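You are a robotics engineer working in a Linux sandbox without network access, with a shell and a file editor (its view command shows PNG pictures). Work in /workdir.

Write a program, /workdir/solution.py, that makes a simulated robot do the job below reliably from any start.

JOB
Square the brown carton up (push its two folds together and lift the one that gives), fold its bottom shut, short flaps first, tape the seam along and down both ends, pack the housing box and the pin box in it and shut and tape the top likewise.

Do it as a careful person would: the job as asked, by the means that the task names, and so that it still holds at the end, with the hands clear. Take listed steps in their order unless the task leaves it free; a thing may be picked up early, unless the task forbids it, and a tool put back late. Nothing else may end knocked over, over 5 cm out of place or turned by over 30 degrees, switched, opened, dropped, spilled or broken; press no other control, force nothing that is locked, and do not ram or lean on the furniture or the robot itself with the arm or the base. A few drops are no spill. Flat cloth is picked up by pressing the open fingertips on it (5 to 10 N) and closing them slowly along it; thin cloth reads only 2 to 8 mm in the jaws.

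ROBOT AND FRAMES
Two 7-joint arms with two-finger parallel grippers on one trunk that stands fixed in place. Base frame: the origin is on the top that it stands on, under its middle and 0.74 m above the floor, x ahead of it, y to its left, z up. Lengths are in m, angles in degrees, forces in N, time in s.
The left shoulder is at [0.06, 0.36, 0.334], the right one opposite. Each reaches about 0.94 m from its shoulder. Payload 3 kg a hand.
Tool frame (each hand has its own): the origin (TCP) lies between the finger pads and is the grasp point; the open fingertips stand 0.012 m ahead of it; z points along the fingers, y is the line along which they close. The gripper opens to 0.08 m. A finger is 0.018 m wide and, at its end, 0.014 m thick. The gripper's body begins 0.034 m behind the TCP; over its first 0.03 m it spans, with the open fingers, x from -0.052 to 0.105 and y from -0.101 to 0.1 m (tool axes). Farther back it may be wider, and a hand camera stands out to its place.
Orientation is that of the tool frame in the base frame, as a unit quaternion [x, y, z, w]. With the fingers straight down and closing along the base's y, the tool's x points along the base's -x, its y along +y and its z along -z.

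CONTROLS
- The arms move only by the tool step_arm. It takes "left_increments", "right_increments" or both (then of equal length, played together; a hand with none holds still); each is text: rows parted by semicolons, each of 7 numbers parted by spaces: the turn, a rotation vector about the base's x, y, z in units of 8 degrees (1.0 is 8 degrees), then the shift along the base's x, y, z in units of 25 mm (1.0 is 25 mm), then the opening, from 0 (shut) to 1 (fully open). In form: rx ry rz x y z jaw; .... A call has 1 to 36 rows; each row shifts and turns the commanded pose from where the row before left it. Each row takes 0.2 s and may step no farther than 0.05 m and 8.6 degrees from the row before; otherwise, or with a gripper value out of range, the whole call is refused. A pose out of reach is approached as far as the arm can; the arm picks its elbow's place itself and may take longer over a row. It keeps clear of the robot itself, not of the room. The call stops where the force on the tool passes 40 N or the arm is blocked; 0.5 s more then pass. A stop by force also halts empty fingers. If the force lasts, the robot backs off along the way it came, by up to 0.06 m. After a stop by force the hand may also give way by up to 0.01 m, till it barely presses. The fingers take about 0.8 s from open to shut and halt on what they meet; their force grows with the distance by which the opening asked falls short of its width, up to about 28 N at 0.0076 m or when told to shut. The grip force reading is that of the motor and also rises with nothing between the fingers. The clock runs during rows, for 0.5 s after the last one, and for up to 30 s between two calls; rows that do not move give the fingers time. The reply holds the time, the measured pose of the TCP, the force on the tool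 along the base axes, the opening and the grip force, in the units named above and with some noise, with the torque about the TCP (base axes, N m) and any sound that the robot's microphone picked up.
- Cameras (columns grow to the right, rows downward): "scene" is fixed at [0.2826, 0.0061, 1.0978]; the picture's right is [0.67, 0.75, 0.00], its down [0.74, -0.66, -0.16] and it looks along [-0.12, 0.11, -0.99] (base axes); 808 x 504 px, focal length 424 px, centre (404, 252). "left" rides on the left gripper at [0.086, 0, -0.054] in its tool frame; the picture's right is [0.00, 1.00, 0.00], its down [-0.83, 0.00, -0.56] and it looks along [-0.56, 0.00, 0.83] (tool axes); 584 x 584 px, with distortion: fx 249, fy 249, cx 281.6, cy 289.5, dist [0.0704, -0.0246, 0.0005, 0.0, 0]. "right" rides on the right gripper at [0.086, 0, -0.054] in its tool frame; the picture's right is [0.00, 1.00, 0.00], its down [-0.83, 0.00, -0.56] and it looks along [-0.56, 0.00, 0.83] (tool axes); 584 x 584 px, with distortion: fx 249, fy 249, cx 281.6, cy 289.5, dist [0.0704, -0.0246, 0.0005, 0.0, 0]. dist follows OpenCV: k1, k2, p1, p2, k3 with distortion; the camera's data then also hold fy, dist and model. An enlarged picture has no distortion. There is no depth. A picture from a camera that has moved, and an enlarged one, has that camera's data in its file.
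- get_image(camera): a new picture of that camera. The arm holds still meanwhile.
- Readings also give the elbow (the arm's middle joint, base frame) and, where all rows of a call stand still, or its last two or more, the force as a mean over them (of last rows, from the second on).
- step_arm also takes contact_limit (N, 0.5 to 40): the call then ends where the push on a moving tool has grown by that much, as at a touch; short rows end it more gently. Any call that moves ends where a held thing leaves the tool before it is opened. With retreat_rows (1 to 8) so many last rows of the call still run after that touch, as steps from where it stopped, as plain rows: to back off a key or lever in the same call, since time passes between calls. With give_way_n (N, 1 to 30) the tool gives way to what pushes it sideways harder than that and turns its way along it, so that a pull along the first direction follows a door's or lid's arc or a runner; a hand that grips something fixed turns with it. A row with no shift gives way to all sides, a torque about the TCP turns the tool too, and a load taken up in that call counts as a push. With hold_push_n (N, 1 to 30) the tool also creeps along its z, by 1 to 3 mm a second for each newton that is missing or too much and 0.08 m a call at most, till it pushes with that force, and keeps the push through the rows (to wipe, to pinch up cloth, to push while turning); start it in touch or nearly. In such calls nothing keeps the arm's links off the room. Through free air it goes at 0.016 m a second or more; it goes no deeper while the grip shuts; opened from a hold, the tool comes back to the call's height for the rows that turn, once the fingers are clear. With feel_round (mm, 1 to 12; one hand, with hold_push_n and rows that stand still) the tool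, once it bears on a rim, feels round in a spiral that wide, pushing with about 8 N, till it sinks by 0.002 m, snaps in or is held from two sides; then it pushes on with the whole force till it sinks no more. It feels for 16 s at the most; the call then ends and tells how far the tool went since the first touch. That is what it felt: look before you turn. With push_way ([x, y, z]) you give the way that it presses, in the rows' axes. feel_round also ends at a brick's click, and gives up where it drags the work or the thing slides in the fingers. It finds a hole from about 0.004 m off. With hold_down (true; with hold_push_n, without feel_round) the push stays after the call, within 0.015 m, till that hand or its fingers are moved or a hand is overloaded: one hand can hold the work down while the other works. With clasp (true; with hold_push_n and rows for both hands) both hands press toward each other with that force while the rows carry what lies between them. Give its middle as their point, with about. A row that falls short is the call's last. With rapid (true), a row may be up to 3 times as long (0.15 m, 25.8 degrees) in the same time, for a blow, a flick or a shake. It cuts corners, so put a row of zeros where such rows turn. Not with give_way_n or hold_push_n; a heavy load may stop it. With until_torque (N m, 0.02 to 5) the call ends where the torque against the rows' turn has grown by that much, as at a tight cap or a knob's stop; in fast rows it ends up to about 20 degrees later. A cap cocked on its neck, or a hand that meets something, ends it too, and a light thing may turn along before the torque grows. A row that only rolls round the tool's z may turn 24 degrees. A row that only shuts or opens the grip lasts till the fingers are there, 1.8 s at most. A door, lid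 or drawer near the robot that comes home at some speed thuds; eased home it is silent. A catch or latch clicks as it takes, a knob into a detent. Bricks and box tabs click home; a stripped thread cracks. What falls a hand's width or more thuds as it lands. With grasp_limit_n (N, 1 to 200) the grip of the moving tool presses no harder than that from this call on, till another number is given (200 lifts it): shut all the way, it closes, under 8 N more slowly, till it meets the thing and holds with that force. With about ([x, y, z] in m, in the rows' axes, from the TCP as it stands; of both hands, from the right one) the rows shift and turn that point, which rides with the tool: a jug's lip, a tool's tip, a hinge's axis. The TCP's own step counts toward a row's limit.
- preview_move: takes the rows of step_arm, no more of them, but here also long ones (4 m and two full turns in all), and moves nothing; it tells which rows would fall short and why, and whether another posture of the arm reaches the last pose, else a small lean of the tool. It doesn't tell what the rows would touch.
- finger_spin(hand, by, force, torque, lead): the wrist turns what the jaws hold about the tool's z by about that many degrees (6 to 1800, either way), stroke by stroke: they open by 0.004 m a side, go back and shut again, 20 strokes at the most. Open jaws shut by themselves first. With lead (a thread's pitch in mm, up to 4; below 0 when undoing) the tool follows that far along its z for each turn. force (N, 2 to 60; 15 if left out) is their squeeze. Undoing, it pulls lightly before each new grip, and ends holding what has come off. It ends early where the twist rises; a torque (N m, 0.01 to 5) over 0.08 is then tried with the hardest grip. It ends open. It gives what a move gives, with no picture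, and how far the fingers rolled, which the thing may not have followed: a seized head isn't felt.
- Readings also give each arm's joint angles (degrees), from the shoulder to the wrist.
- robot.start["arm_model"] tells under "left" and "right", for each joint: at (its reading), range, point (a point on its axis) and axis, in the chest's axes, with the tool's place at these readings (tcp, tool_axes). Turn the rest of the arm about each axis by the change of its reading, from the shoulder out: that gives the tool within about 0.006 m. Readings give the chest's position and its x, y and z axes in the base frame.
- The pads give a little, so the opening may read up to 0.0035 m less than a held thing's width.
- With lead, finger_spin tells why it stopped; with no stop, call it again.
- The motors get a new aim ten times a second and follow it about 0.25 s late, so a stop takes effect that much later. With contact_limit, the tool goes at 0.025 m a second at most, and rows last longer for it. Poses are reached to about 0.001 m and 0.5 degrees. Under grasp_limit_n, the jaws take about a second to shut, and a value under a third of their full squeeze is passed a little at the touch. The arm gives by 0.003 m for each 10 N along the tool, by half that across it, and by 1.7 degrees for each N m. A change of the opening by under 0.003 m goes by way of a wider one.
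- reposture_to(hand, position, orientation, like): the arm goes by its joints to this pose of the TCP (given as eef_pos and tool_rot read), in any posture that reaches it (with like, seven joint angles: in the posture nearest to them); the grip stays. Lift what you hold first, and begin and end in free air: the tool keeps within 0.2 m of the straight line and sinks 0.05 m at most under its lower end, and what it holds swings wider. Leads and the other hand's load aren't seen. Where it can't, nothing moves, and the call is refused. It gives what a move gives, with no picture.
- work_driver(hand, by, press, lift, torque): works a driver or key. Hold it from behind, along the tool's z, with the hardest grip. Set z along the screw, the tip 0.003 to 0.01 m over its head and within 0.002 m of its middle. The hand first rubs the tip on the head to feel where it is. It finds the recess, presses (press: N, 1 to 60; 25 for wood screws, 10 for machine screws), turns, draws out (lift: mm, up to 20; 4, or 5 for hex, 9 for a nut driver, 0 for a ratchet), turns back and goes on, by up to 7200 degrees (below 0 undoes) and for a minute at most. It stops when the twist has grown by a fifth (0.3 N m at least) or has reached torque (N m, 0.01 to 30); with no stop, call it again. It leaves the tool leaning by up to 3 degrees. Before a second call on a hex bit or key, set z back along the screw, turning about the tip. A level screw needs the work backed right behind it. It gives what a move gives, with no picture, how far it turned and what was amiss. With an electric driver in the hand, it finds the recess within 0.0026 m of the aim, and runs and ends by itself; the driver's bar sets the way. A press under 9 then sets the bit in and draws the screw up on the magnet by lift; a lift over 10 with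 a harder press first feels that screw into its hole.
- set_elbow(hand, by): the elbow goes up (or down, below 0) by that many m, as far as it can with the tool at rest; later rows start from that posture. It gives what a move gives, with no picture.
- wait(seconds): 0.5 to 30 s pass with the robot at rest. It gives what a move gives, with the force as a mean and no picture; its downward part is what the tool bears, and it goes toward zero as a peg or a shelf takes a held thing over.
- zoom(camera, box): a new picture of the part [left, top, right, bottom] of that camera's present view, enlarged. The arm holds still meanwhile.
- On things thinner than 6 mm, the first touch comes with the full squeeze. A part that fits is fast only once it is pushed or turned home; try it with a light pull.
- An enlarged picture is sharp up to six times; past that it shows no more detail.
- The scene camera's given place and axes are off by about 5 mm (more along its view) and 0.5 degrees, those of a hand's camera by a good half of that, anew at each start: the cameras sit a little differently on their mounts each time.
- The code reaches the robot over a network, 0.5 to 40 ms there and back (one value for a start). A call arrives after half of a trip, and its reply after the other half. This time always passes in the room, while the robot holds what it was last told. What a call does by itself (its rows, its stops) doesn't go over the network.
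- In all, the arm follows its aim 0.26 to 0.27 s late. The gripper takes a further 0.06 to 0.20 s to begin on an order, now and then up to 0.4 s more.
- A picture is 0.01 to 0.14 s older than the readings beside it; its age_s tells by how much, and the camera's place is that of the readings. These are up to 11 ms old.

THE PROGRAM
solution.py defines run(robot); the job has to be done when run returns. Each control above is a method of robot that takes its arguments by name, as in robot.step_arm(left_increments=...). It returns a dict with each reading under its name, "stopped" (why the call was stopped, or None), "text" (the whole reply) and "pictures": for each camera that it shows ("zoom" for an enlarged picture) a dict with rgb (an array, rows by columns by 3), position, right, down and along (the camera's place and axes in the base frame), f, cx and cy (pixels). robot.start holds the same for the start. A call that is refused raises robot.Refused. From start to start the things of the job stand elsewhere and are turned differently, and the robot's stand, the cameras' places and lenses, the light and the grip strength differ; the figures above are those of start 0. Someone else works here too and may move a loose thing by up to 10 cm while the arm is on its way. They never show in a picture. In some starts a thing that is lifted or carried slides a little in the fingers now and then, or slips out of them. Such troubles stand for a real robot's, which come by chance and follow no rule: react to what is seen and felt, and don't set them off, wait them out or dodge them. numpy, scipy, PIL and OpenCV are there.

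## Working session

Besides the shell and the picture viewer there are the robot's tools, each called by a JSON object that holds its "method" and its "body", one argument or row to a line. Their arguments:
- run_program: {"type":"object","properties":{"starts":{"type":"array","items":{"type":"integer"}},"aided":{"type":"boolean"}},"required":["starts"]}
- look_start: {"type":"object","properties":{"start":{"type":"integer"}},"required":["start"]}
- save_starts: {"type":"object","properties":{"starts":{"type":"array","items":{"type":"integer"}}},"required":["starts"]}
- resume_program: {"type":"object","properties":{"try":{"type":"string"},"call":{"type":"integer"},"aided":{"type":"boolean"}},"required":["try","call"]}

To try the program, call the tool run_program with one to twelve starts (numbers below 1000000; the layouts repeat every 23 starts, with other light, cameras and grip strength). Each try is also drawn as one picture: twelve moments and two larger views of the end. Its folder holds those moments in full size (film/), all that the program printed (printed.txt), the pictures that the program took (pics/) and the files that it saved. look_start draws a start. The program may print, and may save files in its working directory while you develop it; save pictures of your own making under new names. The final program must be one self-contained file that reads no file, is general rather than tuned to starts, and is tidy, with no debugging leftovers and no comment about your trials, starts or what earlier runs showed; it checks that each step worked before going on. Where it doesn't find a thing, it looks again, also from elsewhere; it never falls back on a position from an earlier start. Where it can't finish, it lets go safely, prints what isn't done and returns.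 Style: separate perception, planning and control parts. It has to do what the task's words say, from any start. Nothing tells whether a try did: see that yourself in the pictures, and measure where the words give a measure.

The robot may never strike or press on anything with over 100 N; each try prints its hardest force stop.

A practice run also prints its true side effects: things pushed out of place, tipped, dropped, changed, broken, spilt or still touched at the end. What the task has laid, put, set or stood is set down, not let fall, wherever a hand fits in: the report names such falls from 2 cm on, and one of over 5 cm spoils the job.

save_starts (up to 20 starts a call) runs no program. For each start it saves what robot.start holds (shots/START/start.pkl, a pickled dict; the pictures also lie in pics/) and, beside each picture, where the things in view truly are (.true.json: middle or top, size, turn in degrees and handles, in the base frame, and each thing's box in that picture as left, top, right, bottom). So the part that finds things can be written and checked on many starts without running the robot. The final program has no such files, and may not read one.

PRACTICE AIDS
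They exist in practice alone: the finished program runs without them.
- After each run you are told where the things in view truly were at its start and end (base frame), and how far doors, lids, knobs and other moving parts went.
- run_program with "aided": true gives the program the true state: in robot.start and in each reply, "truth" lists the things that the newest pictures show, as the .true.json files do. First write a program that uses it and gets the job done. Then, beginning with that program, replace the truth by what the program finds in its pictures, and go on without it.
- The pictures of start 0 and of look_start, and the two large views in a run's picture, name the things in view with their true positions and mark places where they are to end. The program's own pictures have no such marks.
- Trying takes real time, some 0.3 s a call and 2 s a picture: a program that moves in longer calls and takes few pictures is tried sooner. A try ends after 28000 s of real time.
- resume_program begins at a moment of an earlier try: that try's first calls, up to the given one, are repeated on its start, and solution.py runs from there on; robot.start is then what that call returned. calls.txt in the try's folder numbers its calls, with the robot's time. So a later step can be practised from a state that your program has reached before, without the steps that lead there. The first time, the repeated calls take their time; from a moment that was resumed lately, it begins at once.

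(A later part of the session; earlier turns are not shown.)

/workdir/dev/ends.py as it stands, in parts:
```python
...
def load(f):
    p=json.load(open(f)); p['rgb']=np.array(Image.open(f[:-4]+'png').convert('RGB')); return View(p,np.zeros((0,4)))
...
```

View /workdir/view/a1.png

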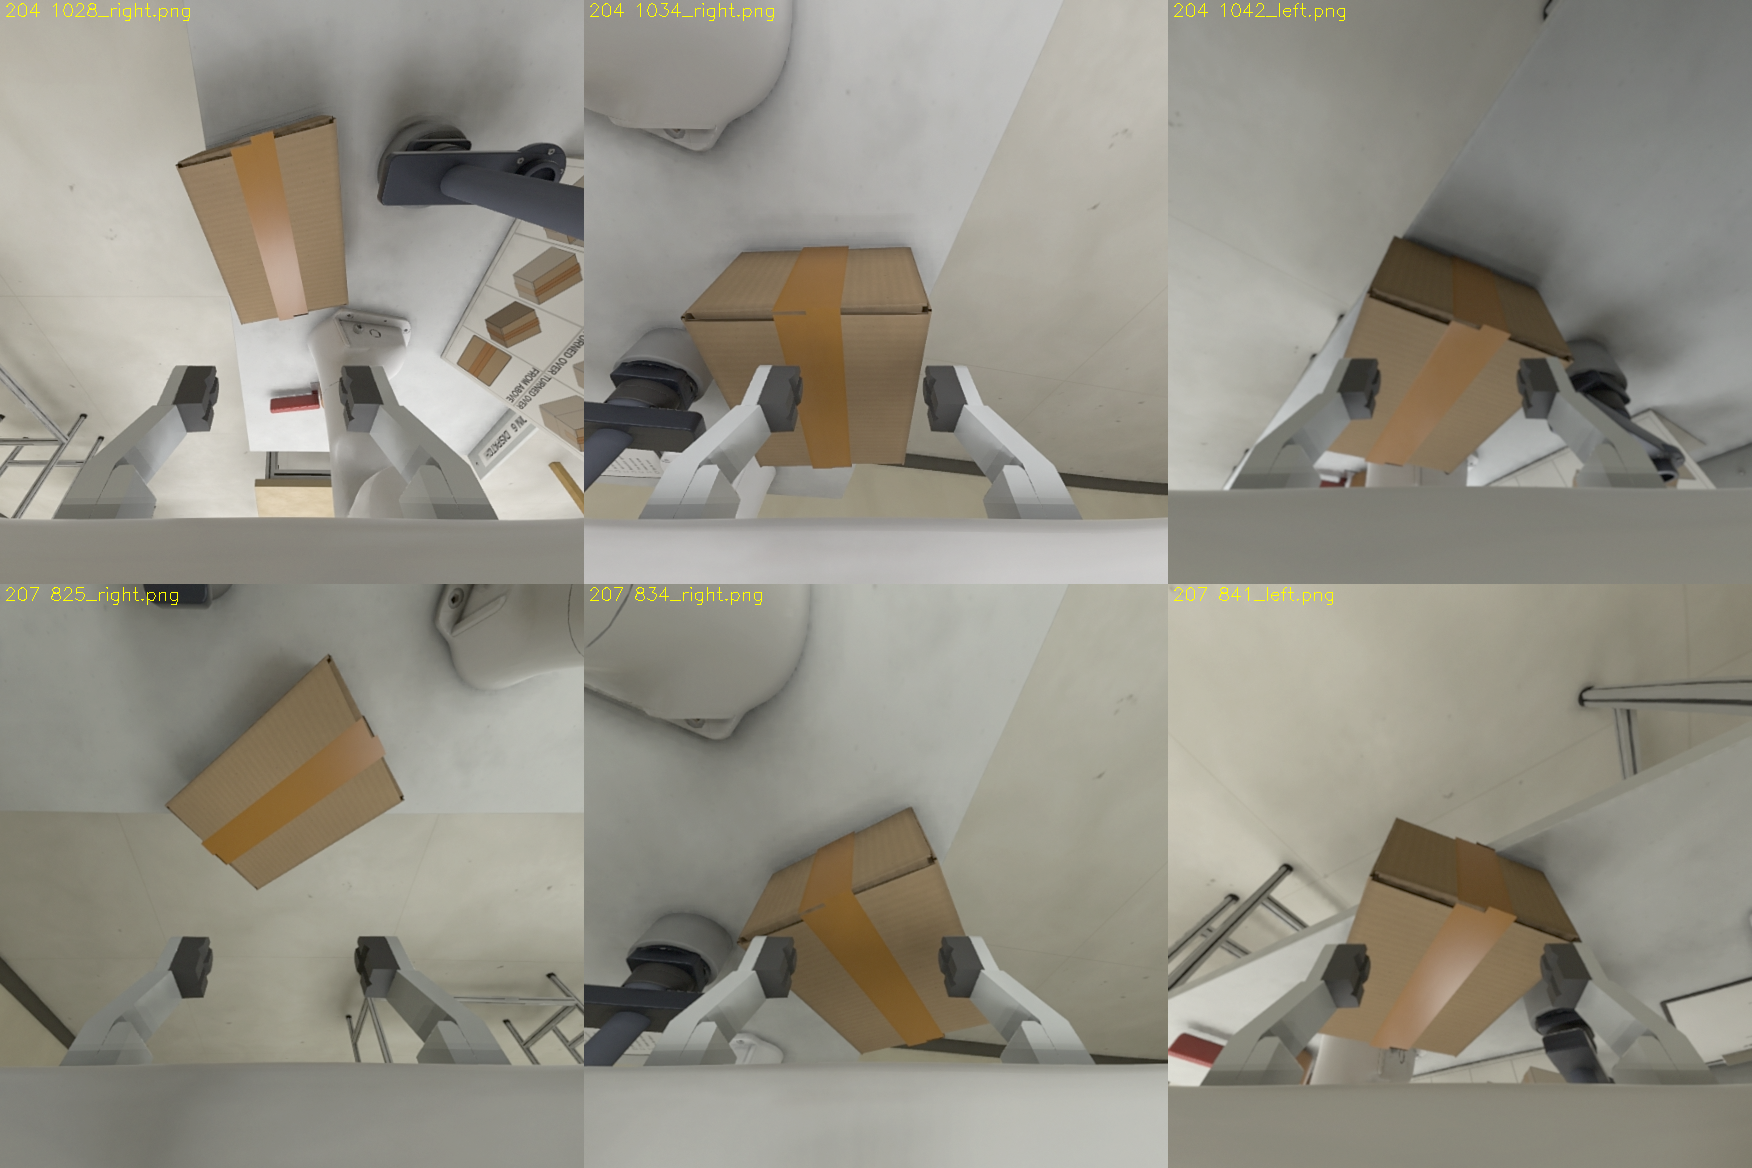

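View /workdir/runs/121_start205/film.png

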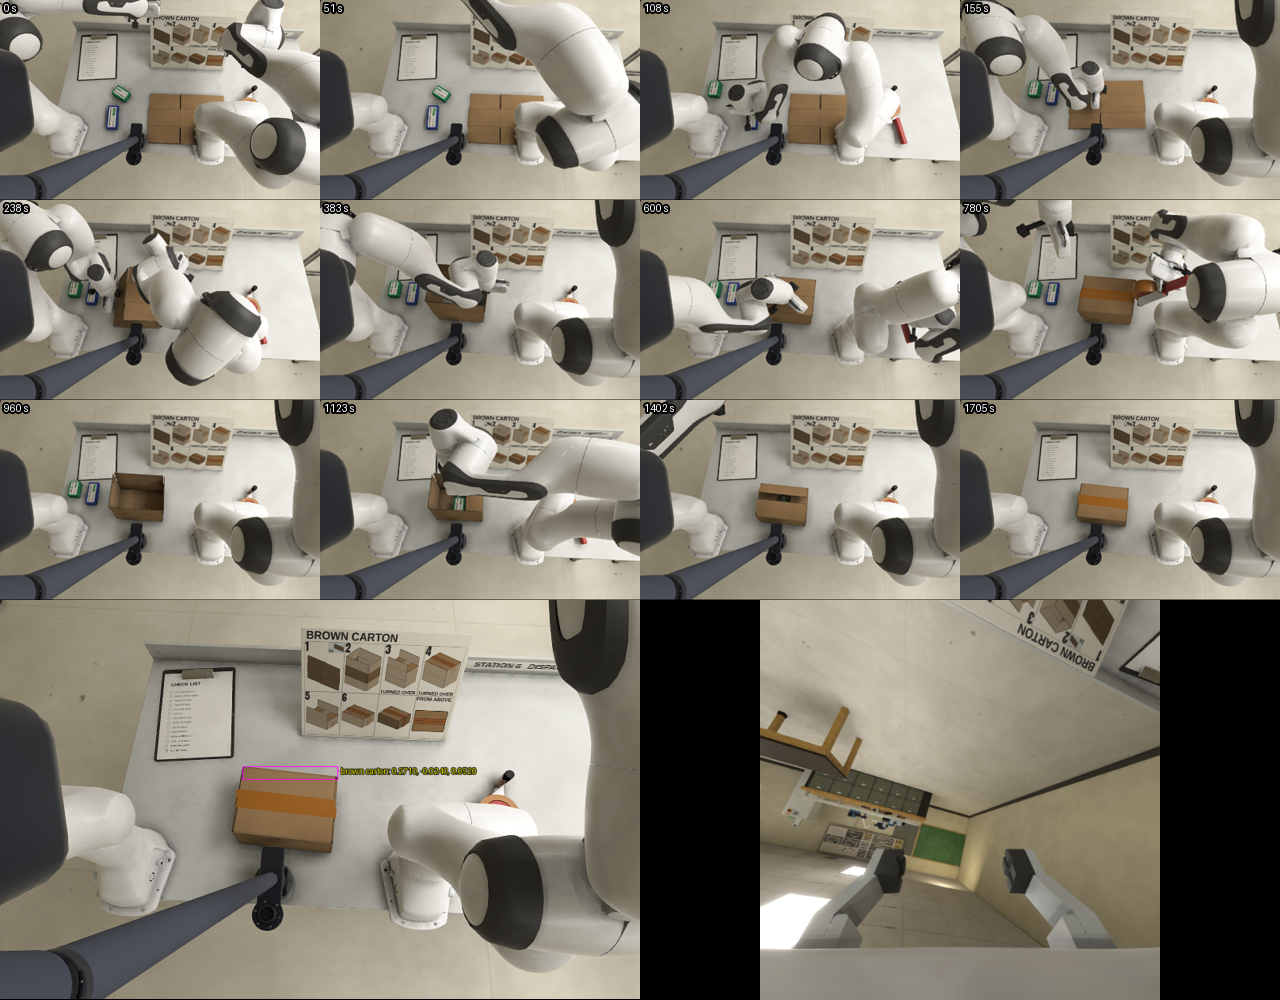

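View /workdir/runs/121_start209/film.png

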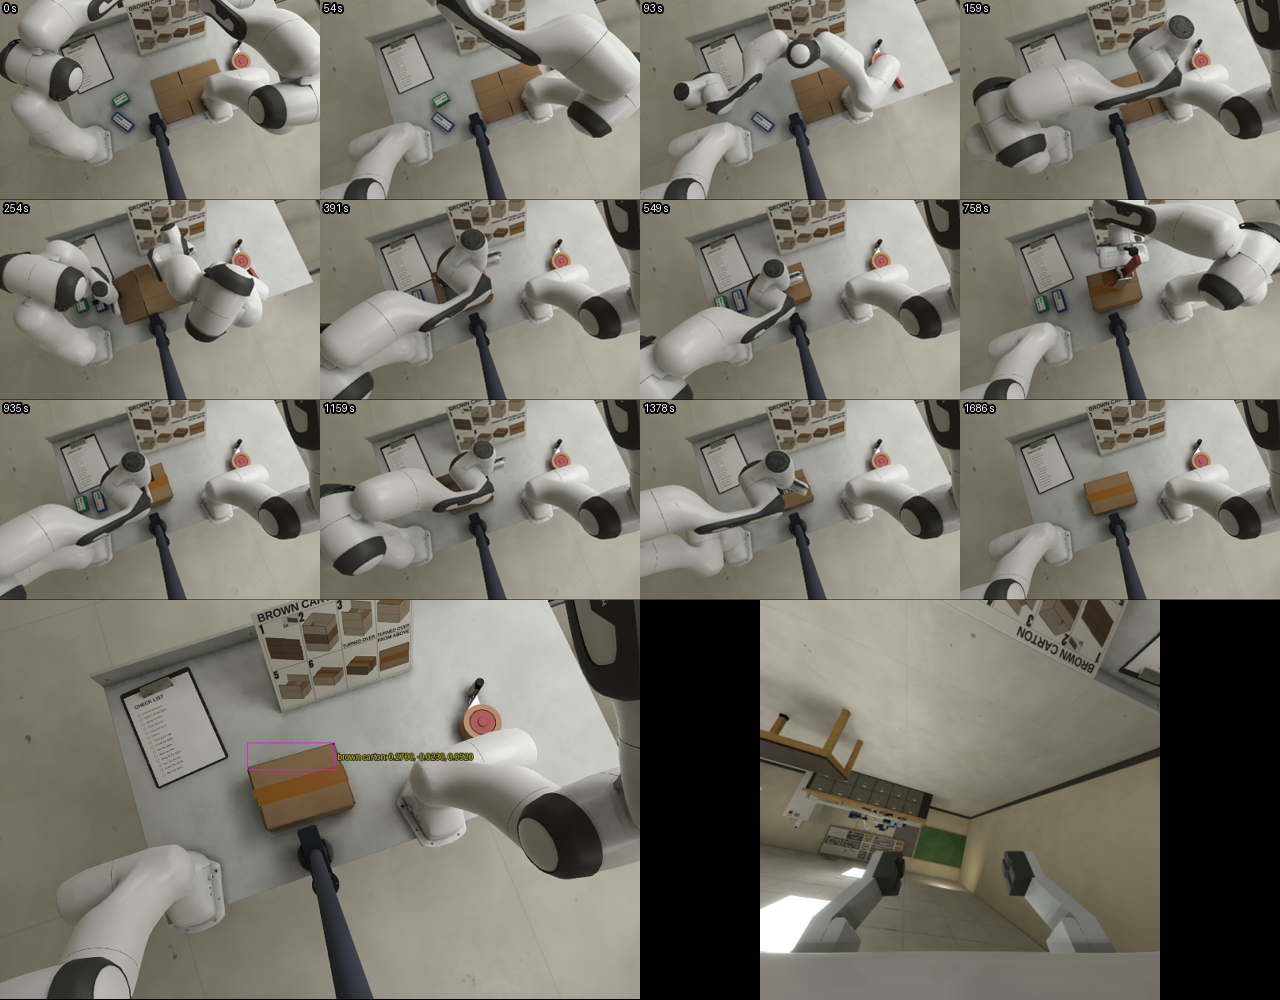

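```bash
cd /workdir && cmp solution.py runs/121_start200/solution.py && echo "delivered file = tested file"; grep -n "^import\|^from\|open(\|print(" solution.py; python3 - <<'E'
import glob,os,json,numpy as np,cv2
from PIL import Image
fs=sorted(glob.glob('/workdir/runs/121_start205/pics/*.png'),key=lambda f:int(os.path.basename(f).split('_')[0]))
for f in fs[-11:]:
    p=json.load(open(f[:-3]+'json')); print(os.path.basename(f),np.round(p['position'],3))
ims=[]
for f in fs[-8:]:
    im=np.ascontiguousarray(cv2.resize(np.array(Image.open(f).convert('RGB')),(400,400))); cv2.putText(im,os.path.basename(f),(4,16),0,0.6,(255,255,0),1); ims.append(im)
Image.fromarray(np.vstack([np.hstack(ims[:4]),np.hstack(ims[4:])])).save('/workdir/view/a2.png')
E
```

```text
delivered file = tested file
7:import itertools
8:import re
9:from contextlib import contextmanager, suppress
10:from dataclasses import dataclass, field, replace
12:import cv2
13:import numpy as np
14:from scipy.ndimage import map_coordinates
15:from scipy.spatial.transform import Rotation
1505:        print("Not done: " + "; ".join(name for name, _ in steps) + "." if steps else "The carton is packed and taped.")
1513:                print(f"While trying to {name}: {trouble}.")
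647_left.png [0.179 0.082 0.412]
656_left.png [0.179 0.082 0.413]
674_right.png [ 0.089 -0.588  0.415]
694_right.png [ 0.088 -0.588  0.415]
715_left.png [ 0.076 -0.02   0.412]
727_left.png [0.18  0.083 0.413]
737_left.png [0.18  0.083 0.413]
756_right.png [ 0.088 -0.588  0.414]
829_left.png [0.181 0.084 0.412]
836_left.png [ 0.24  -0.256  0.24 ]
843_right.png [0.277 0.2   0.242]
```

View /workdir/view/a2.png

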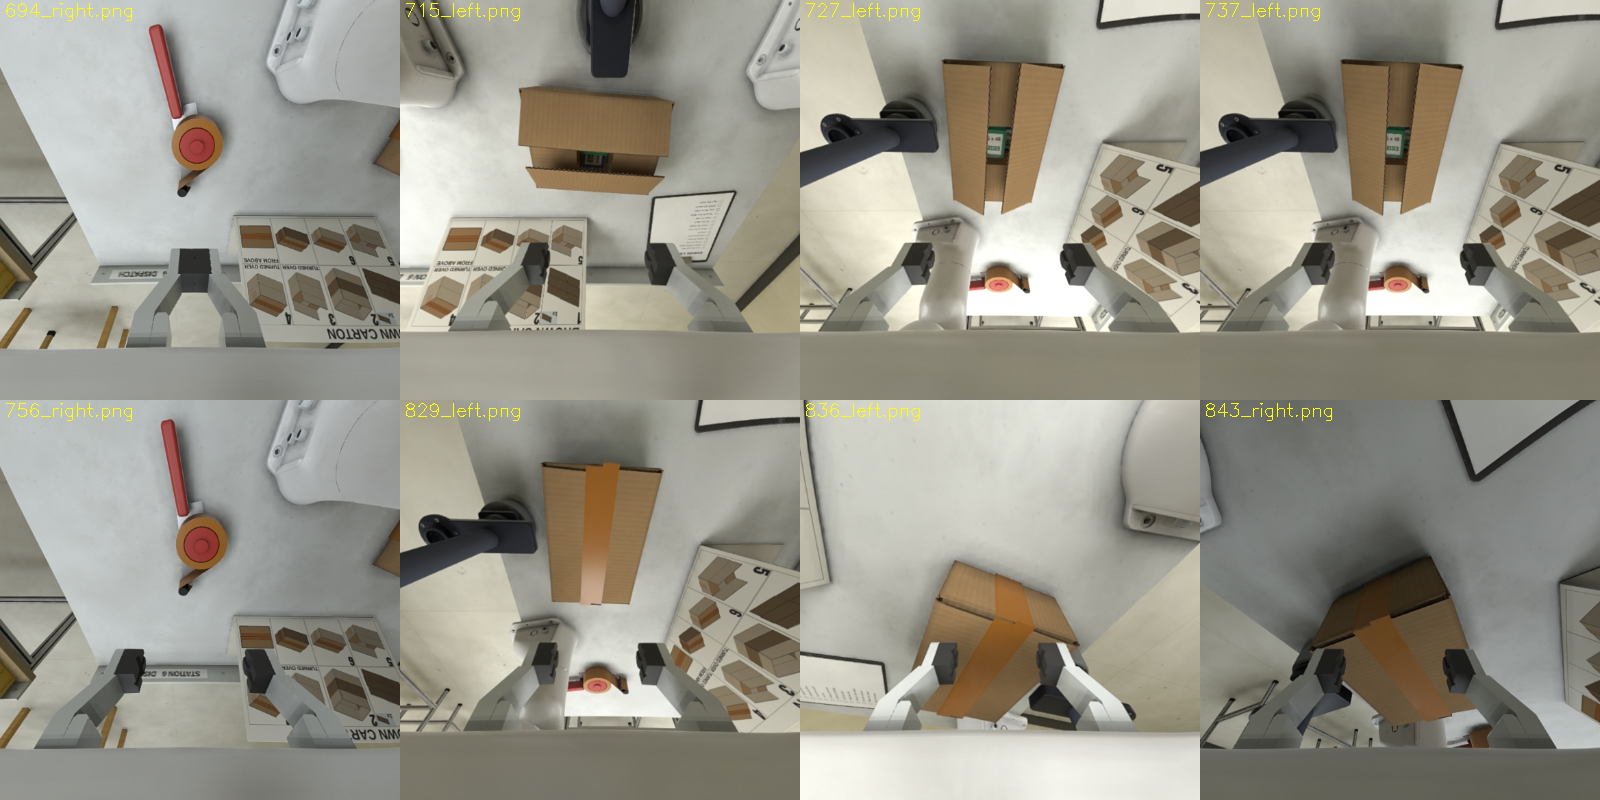

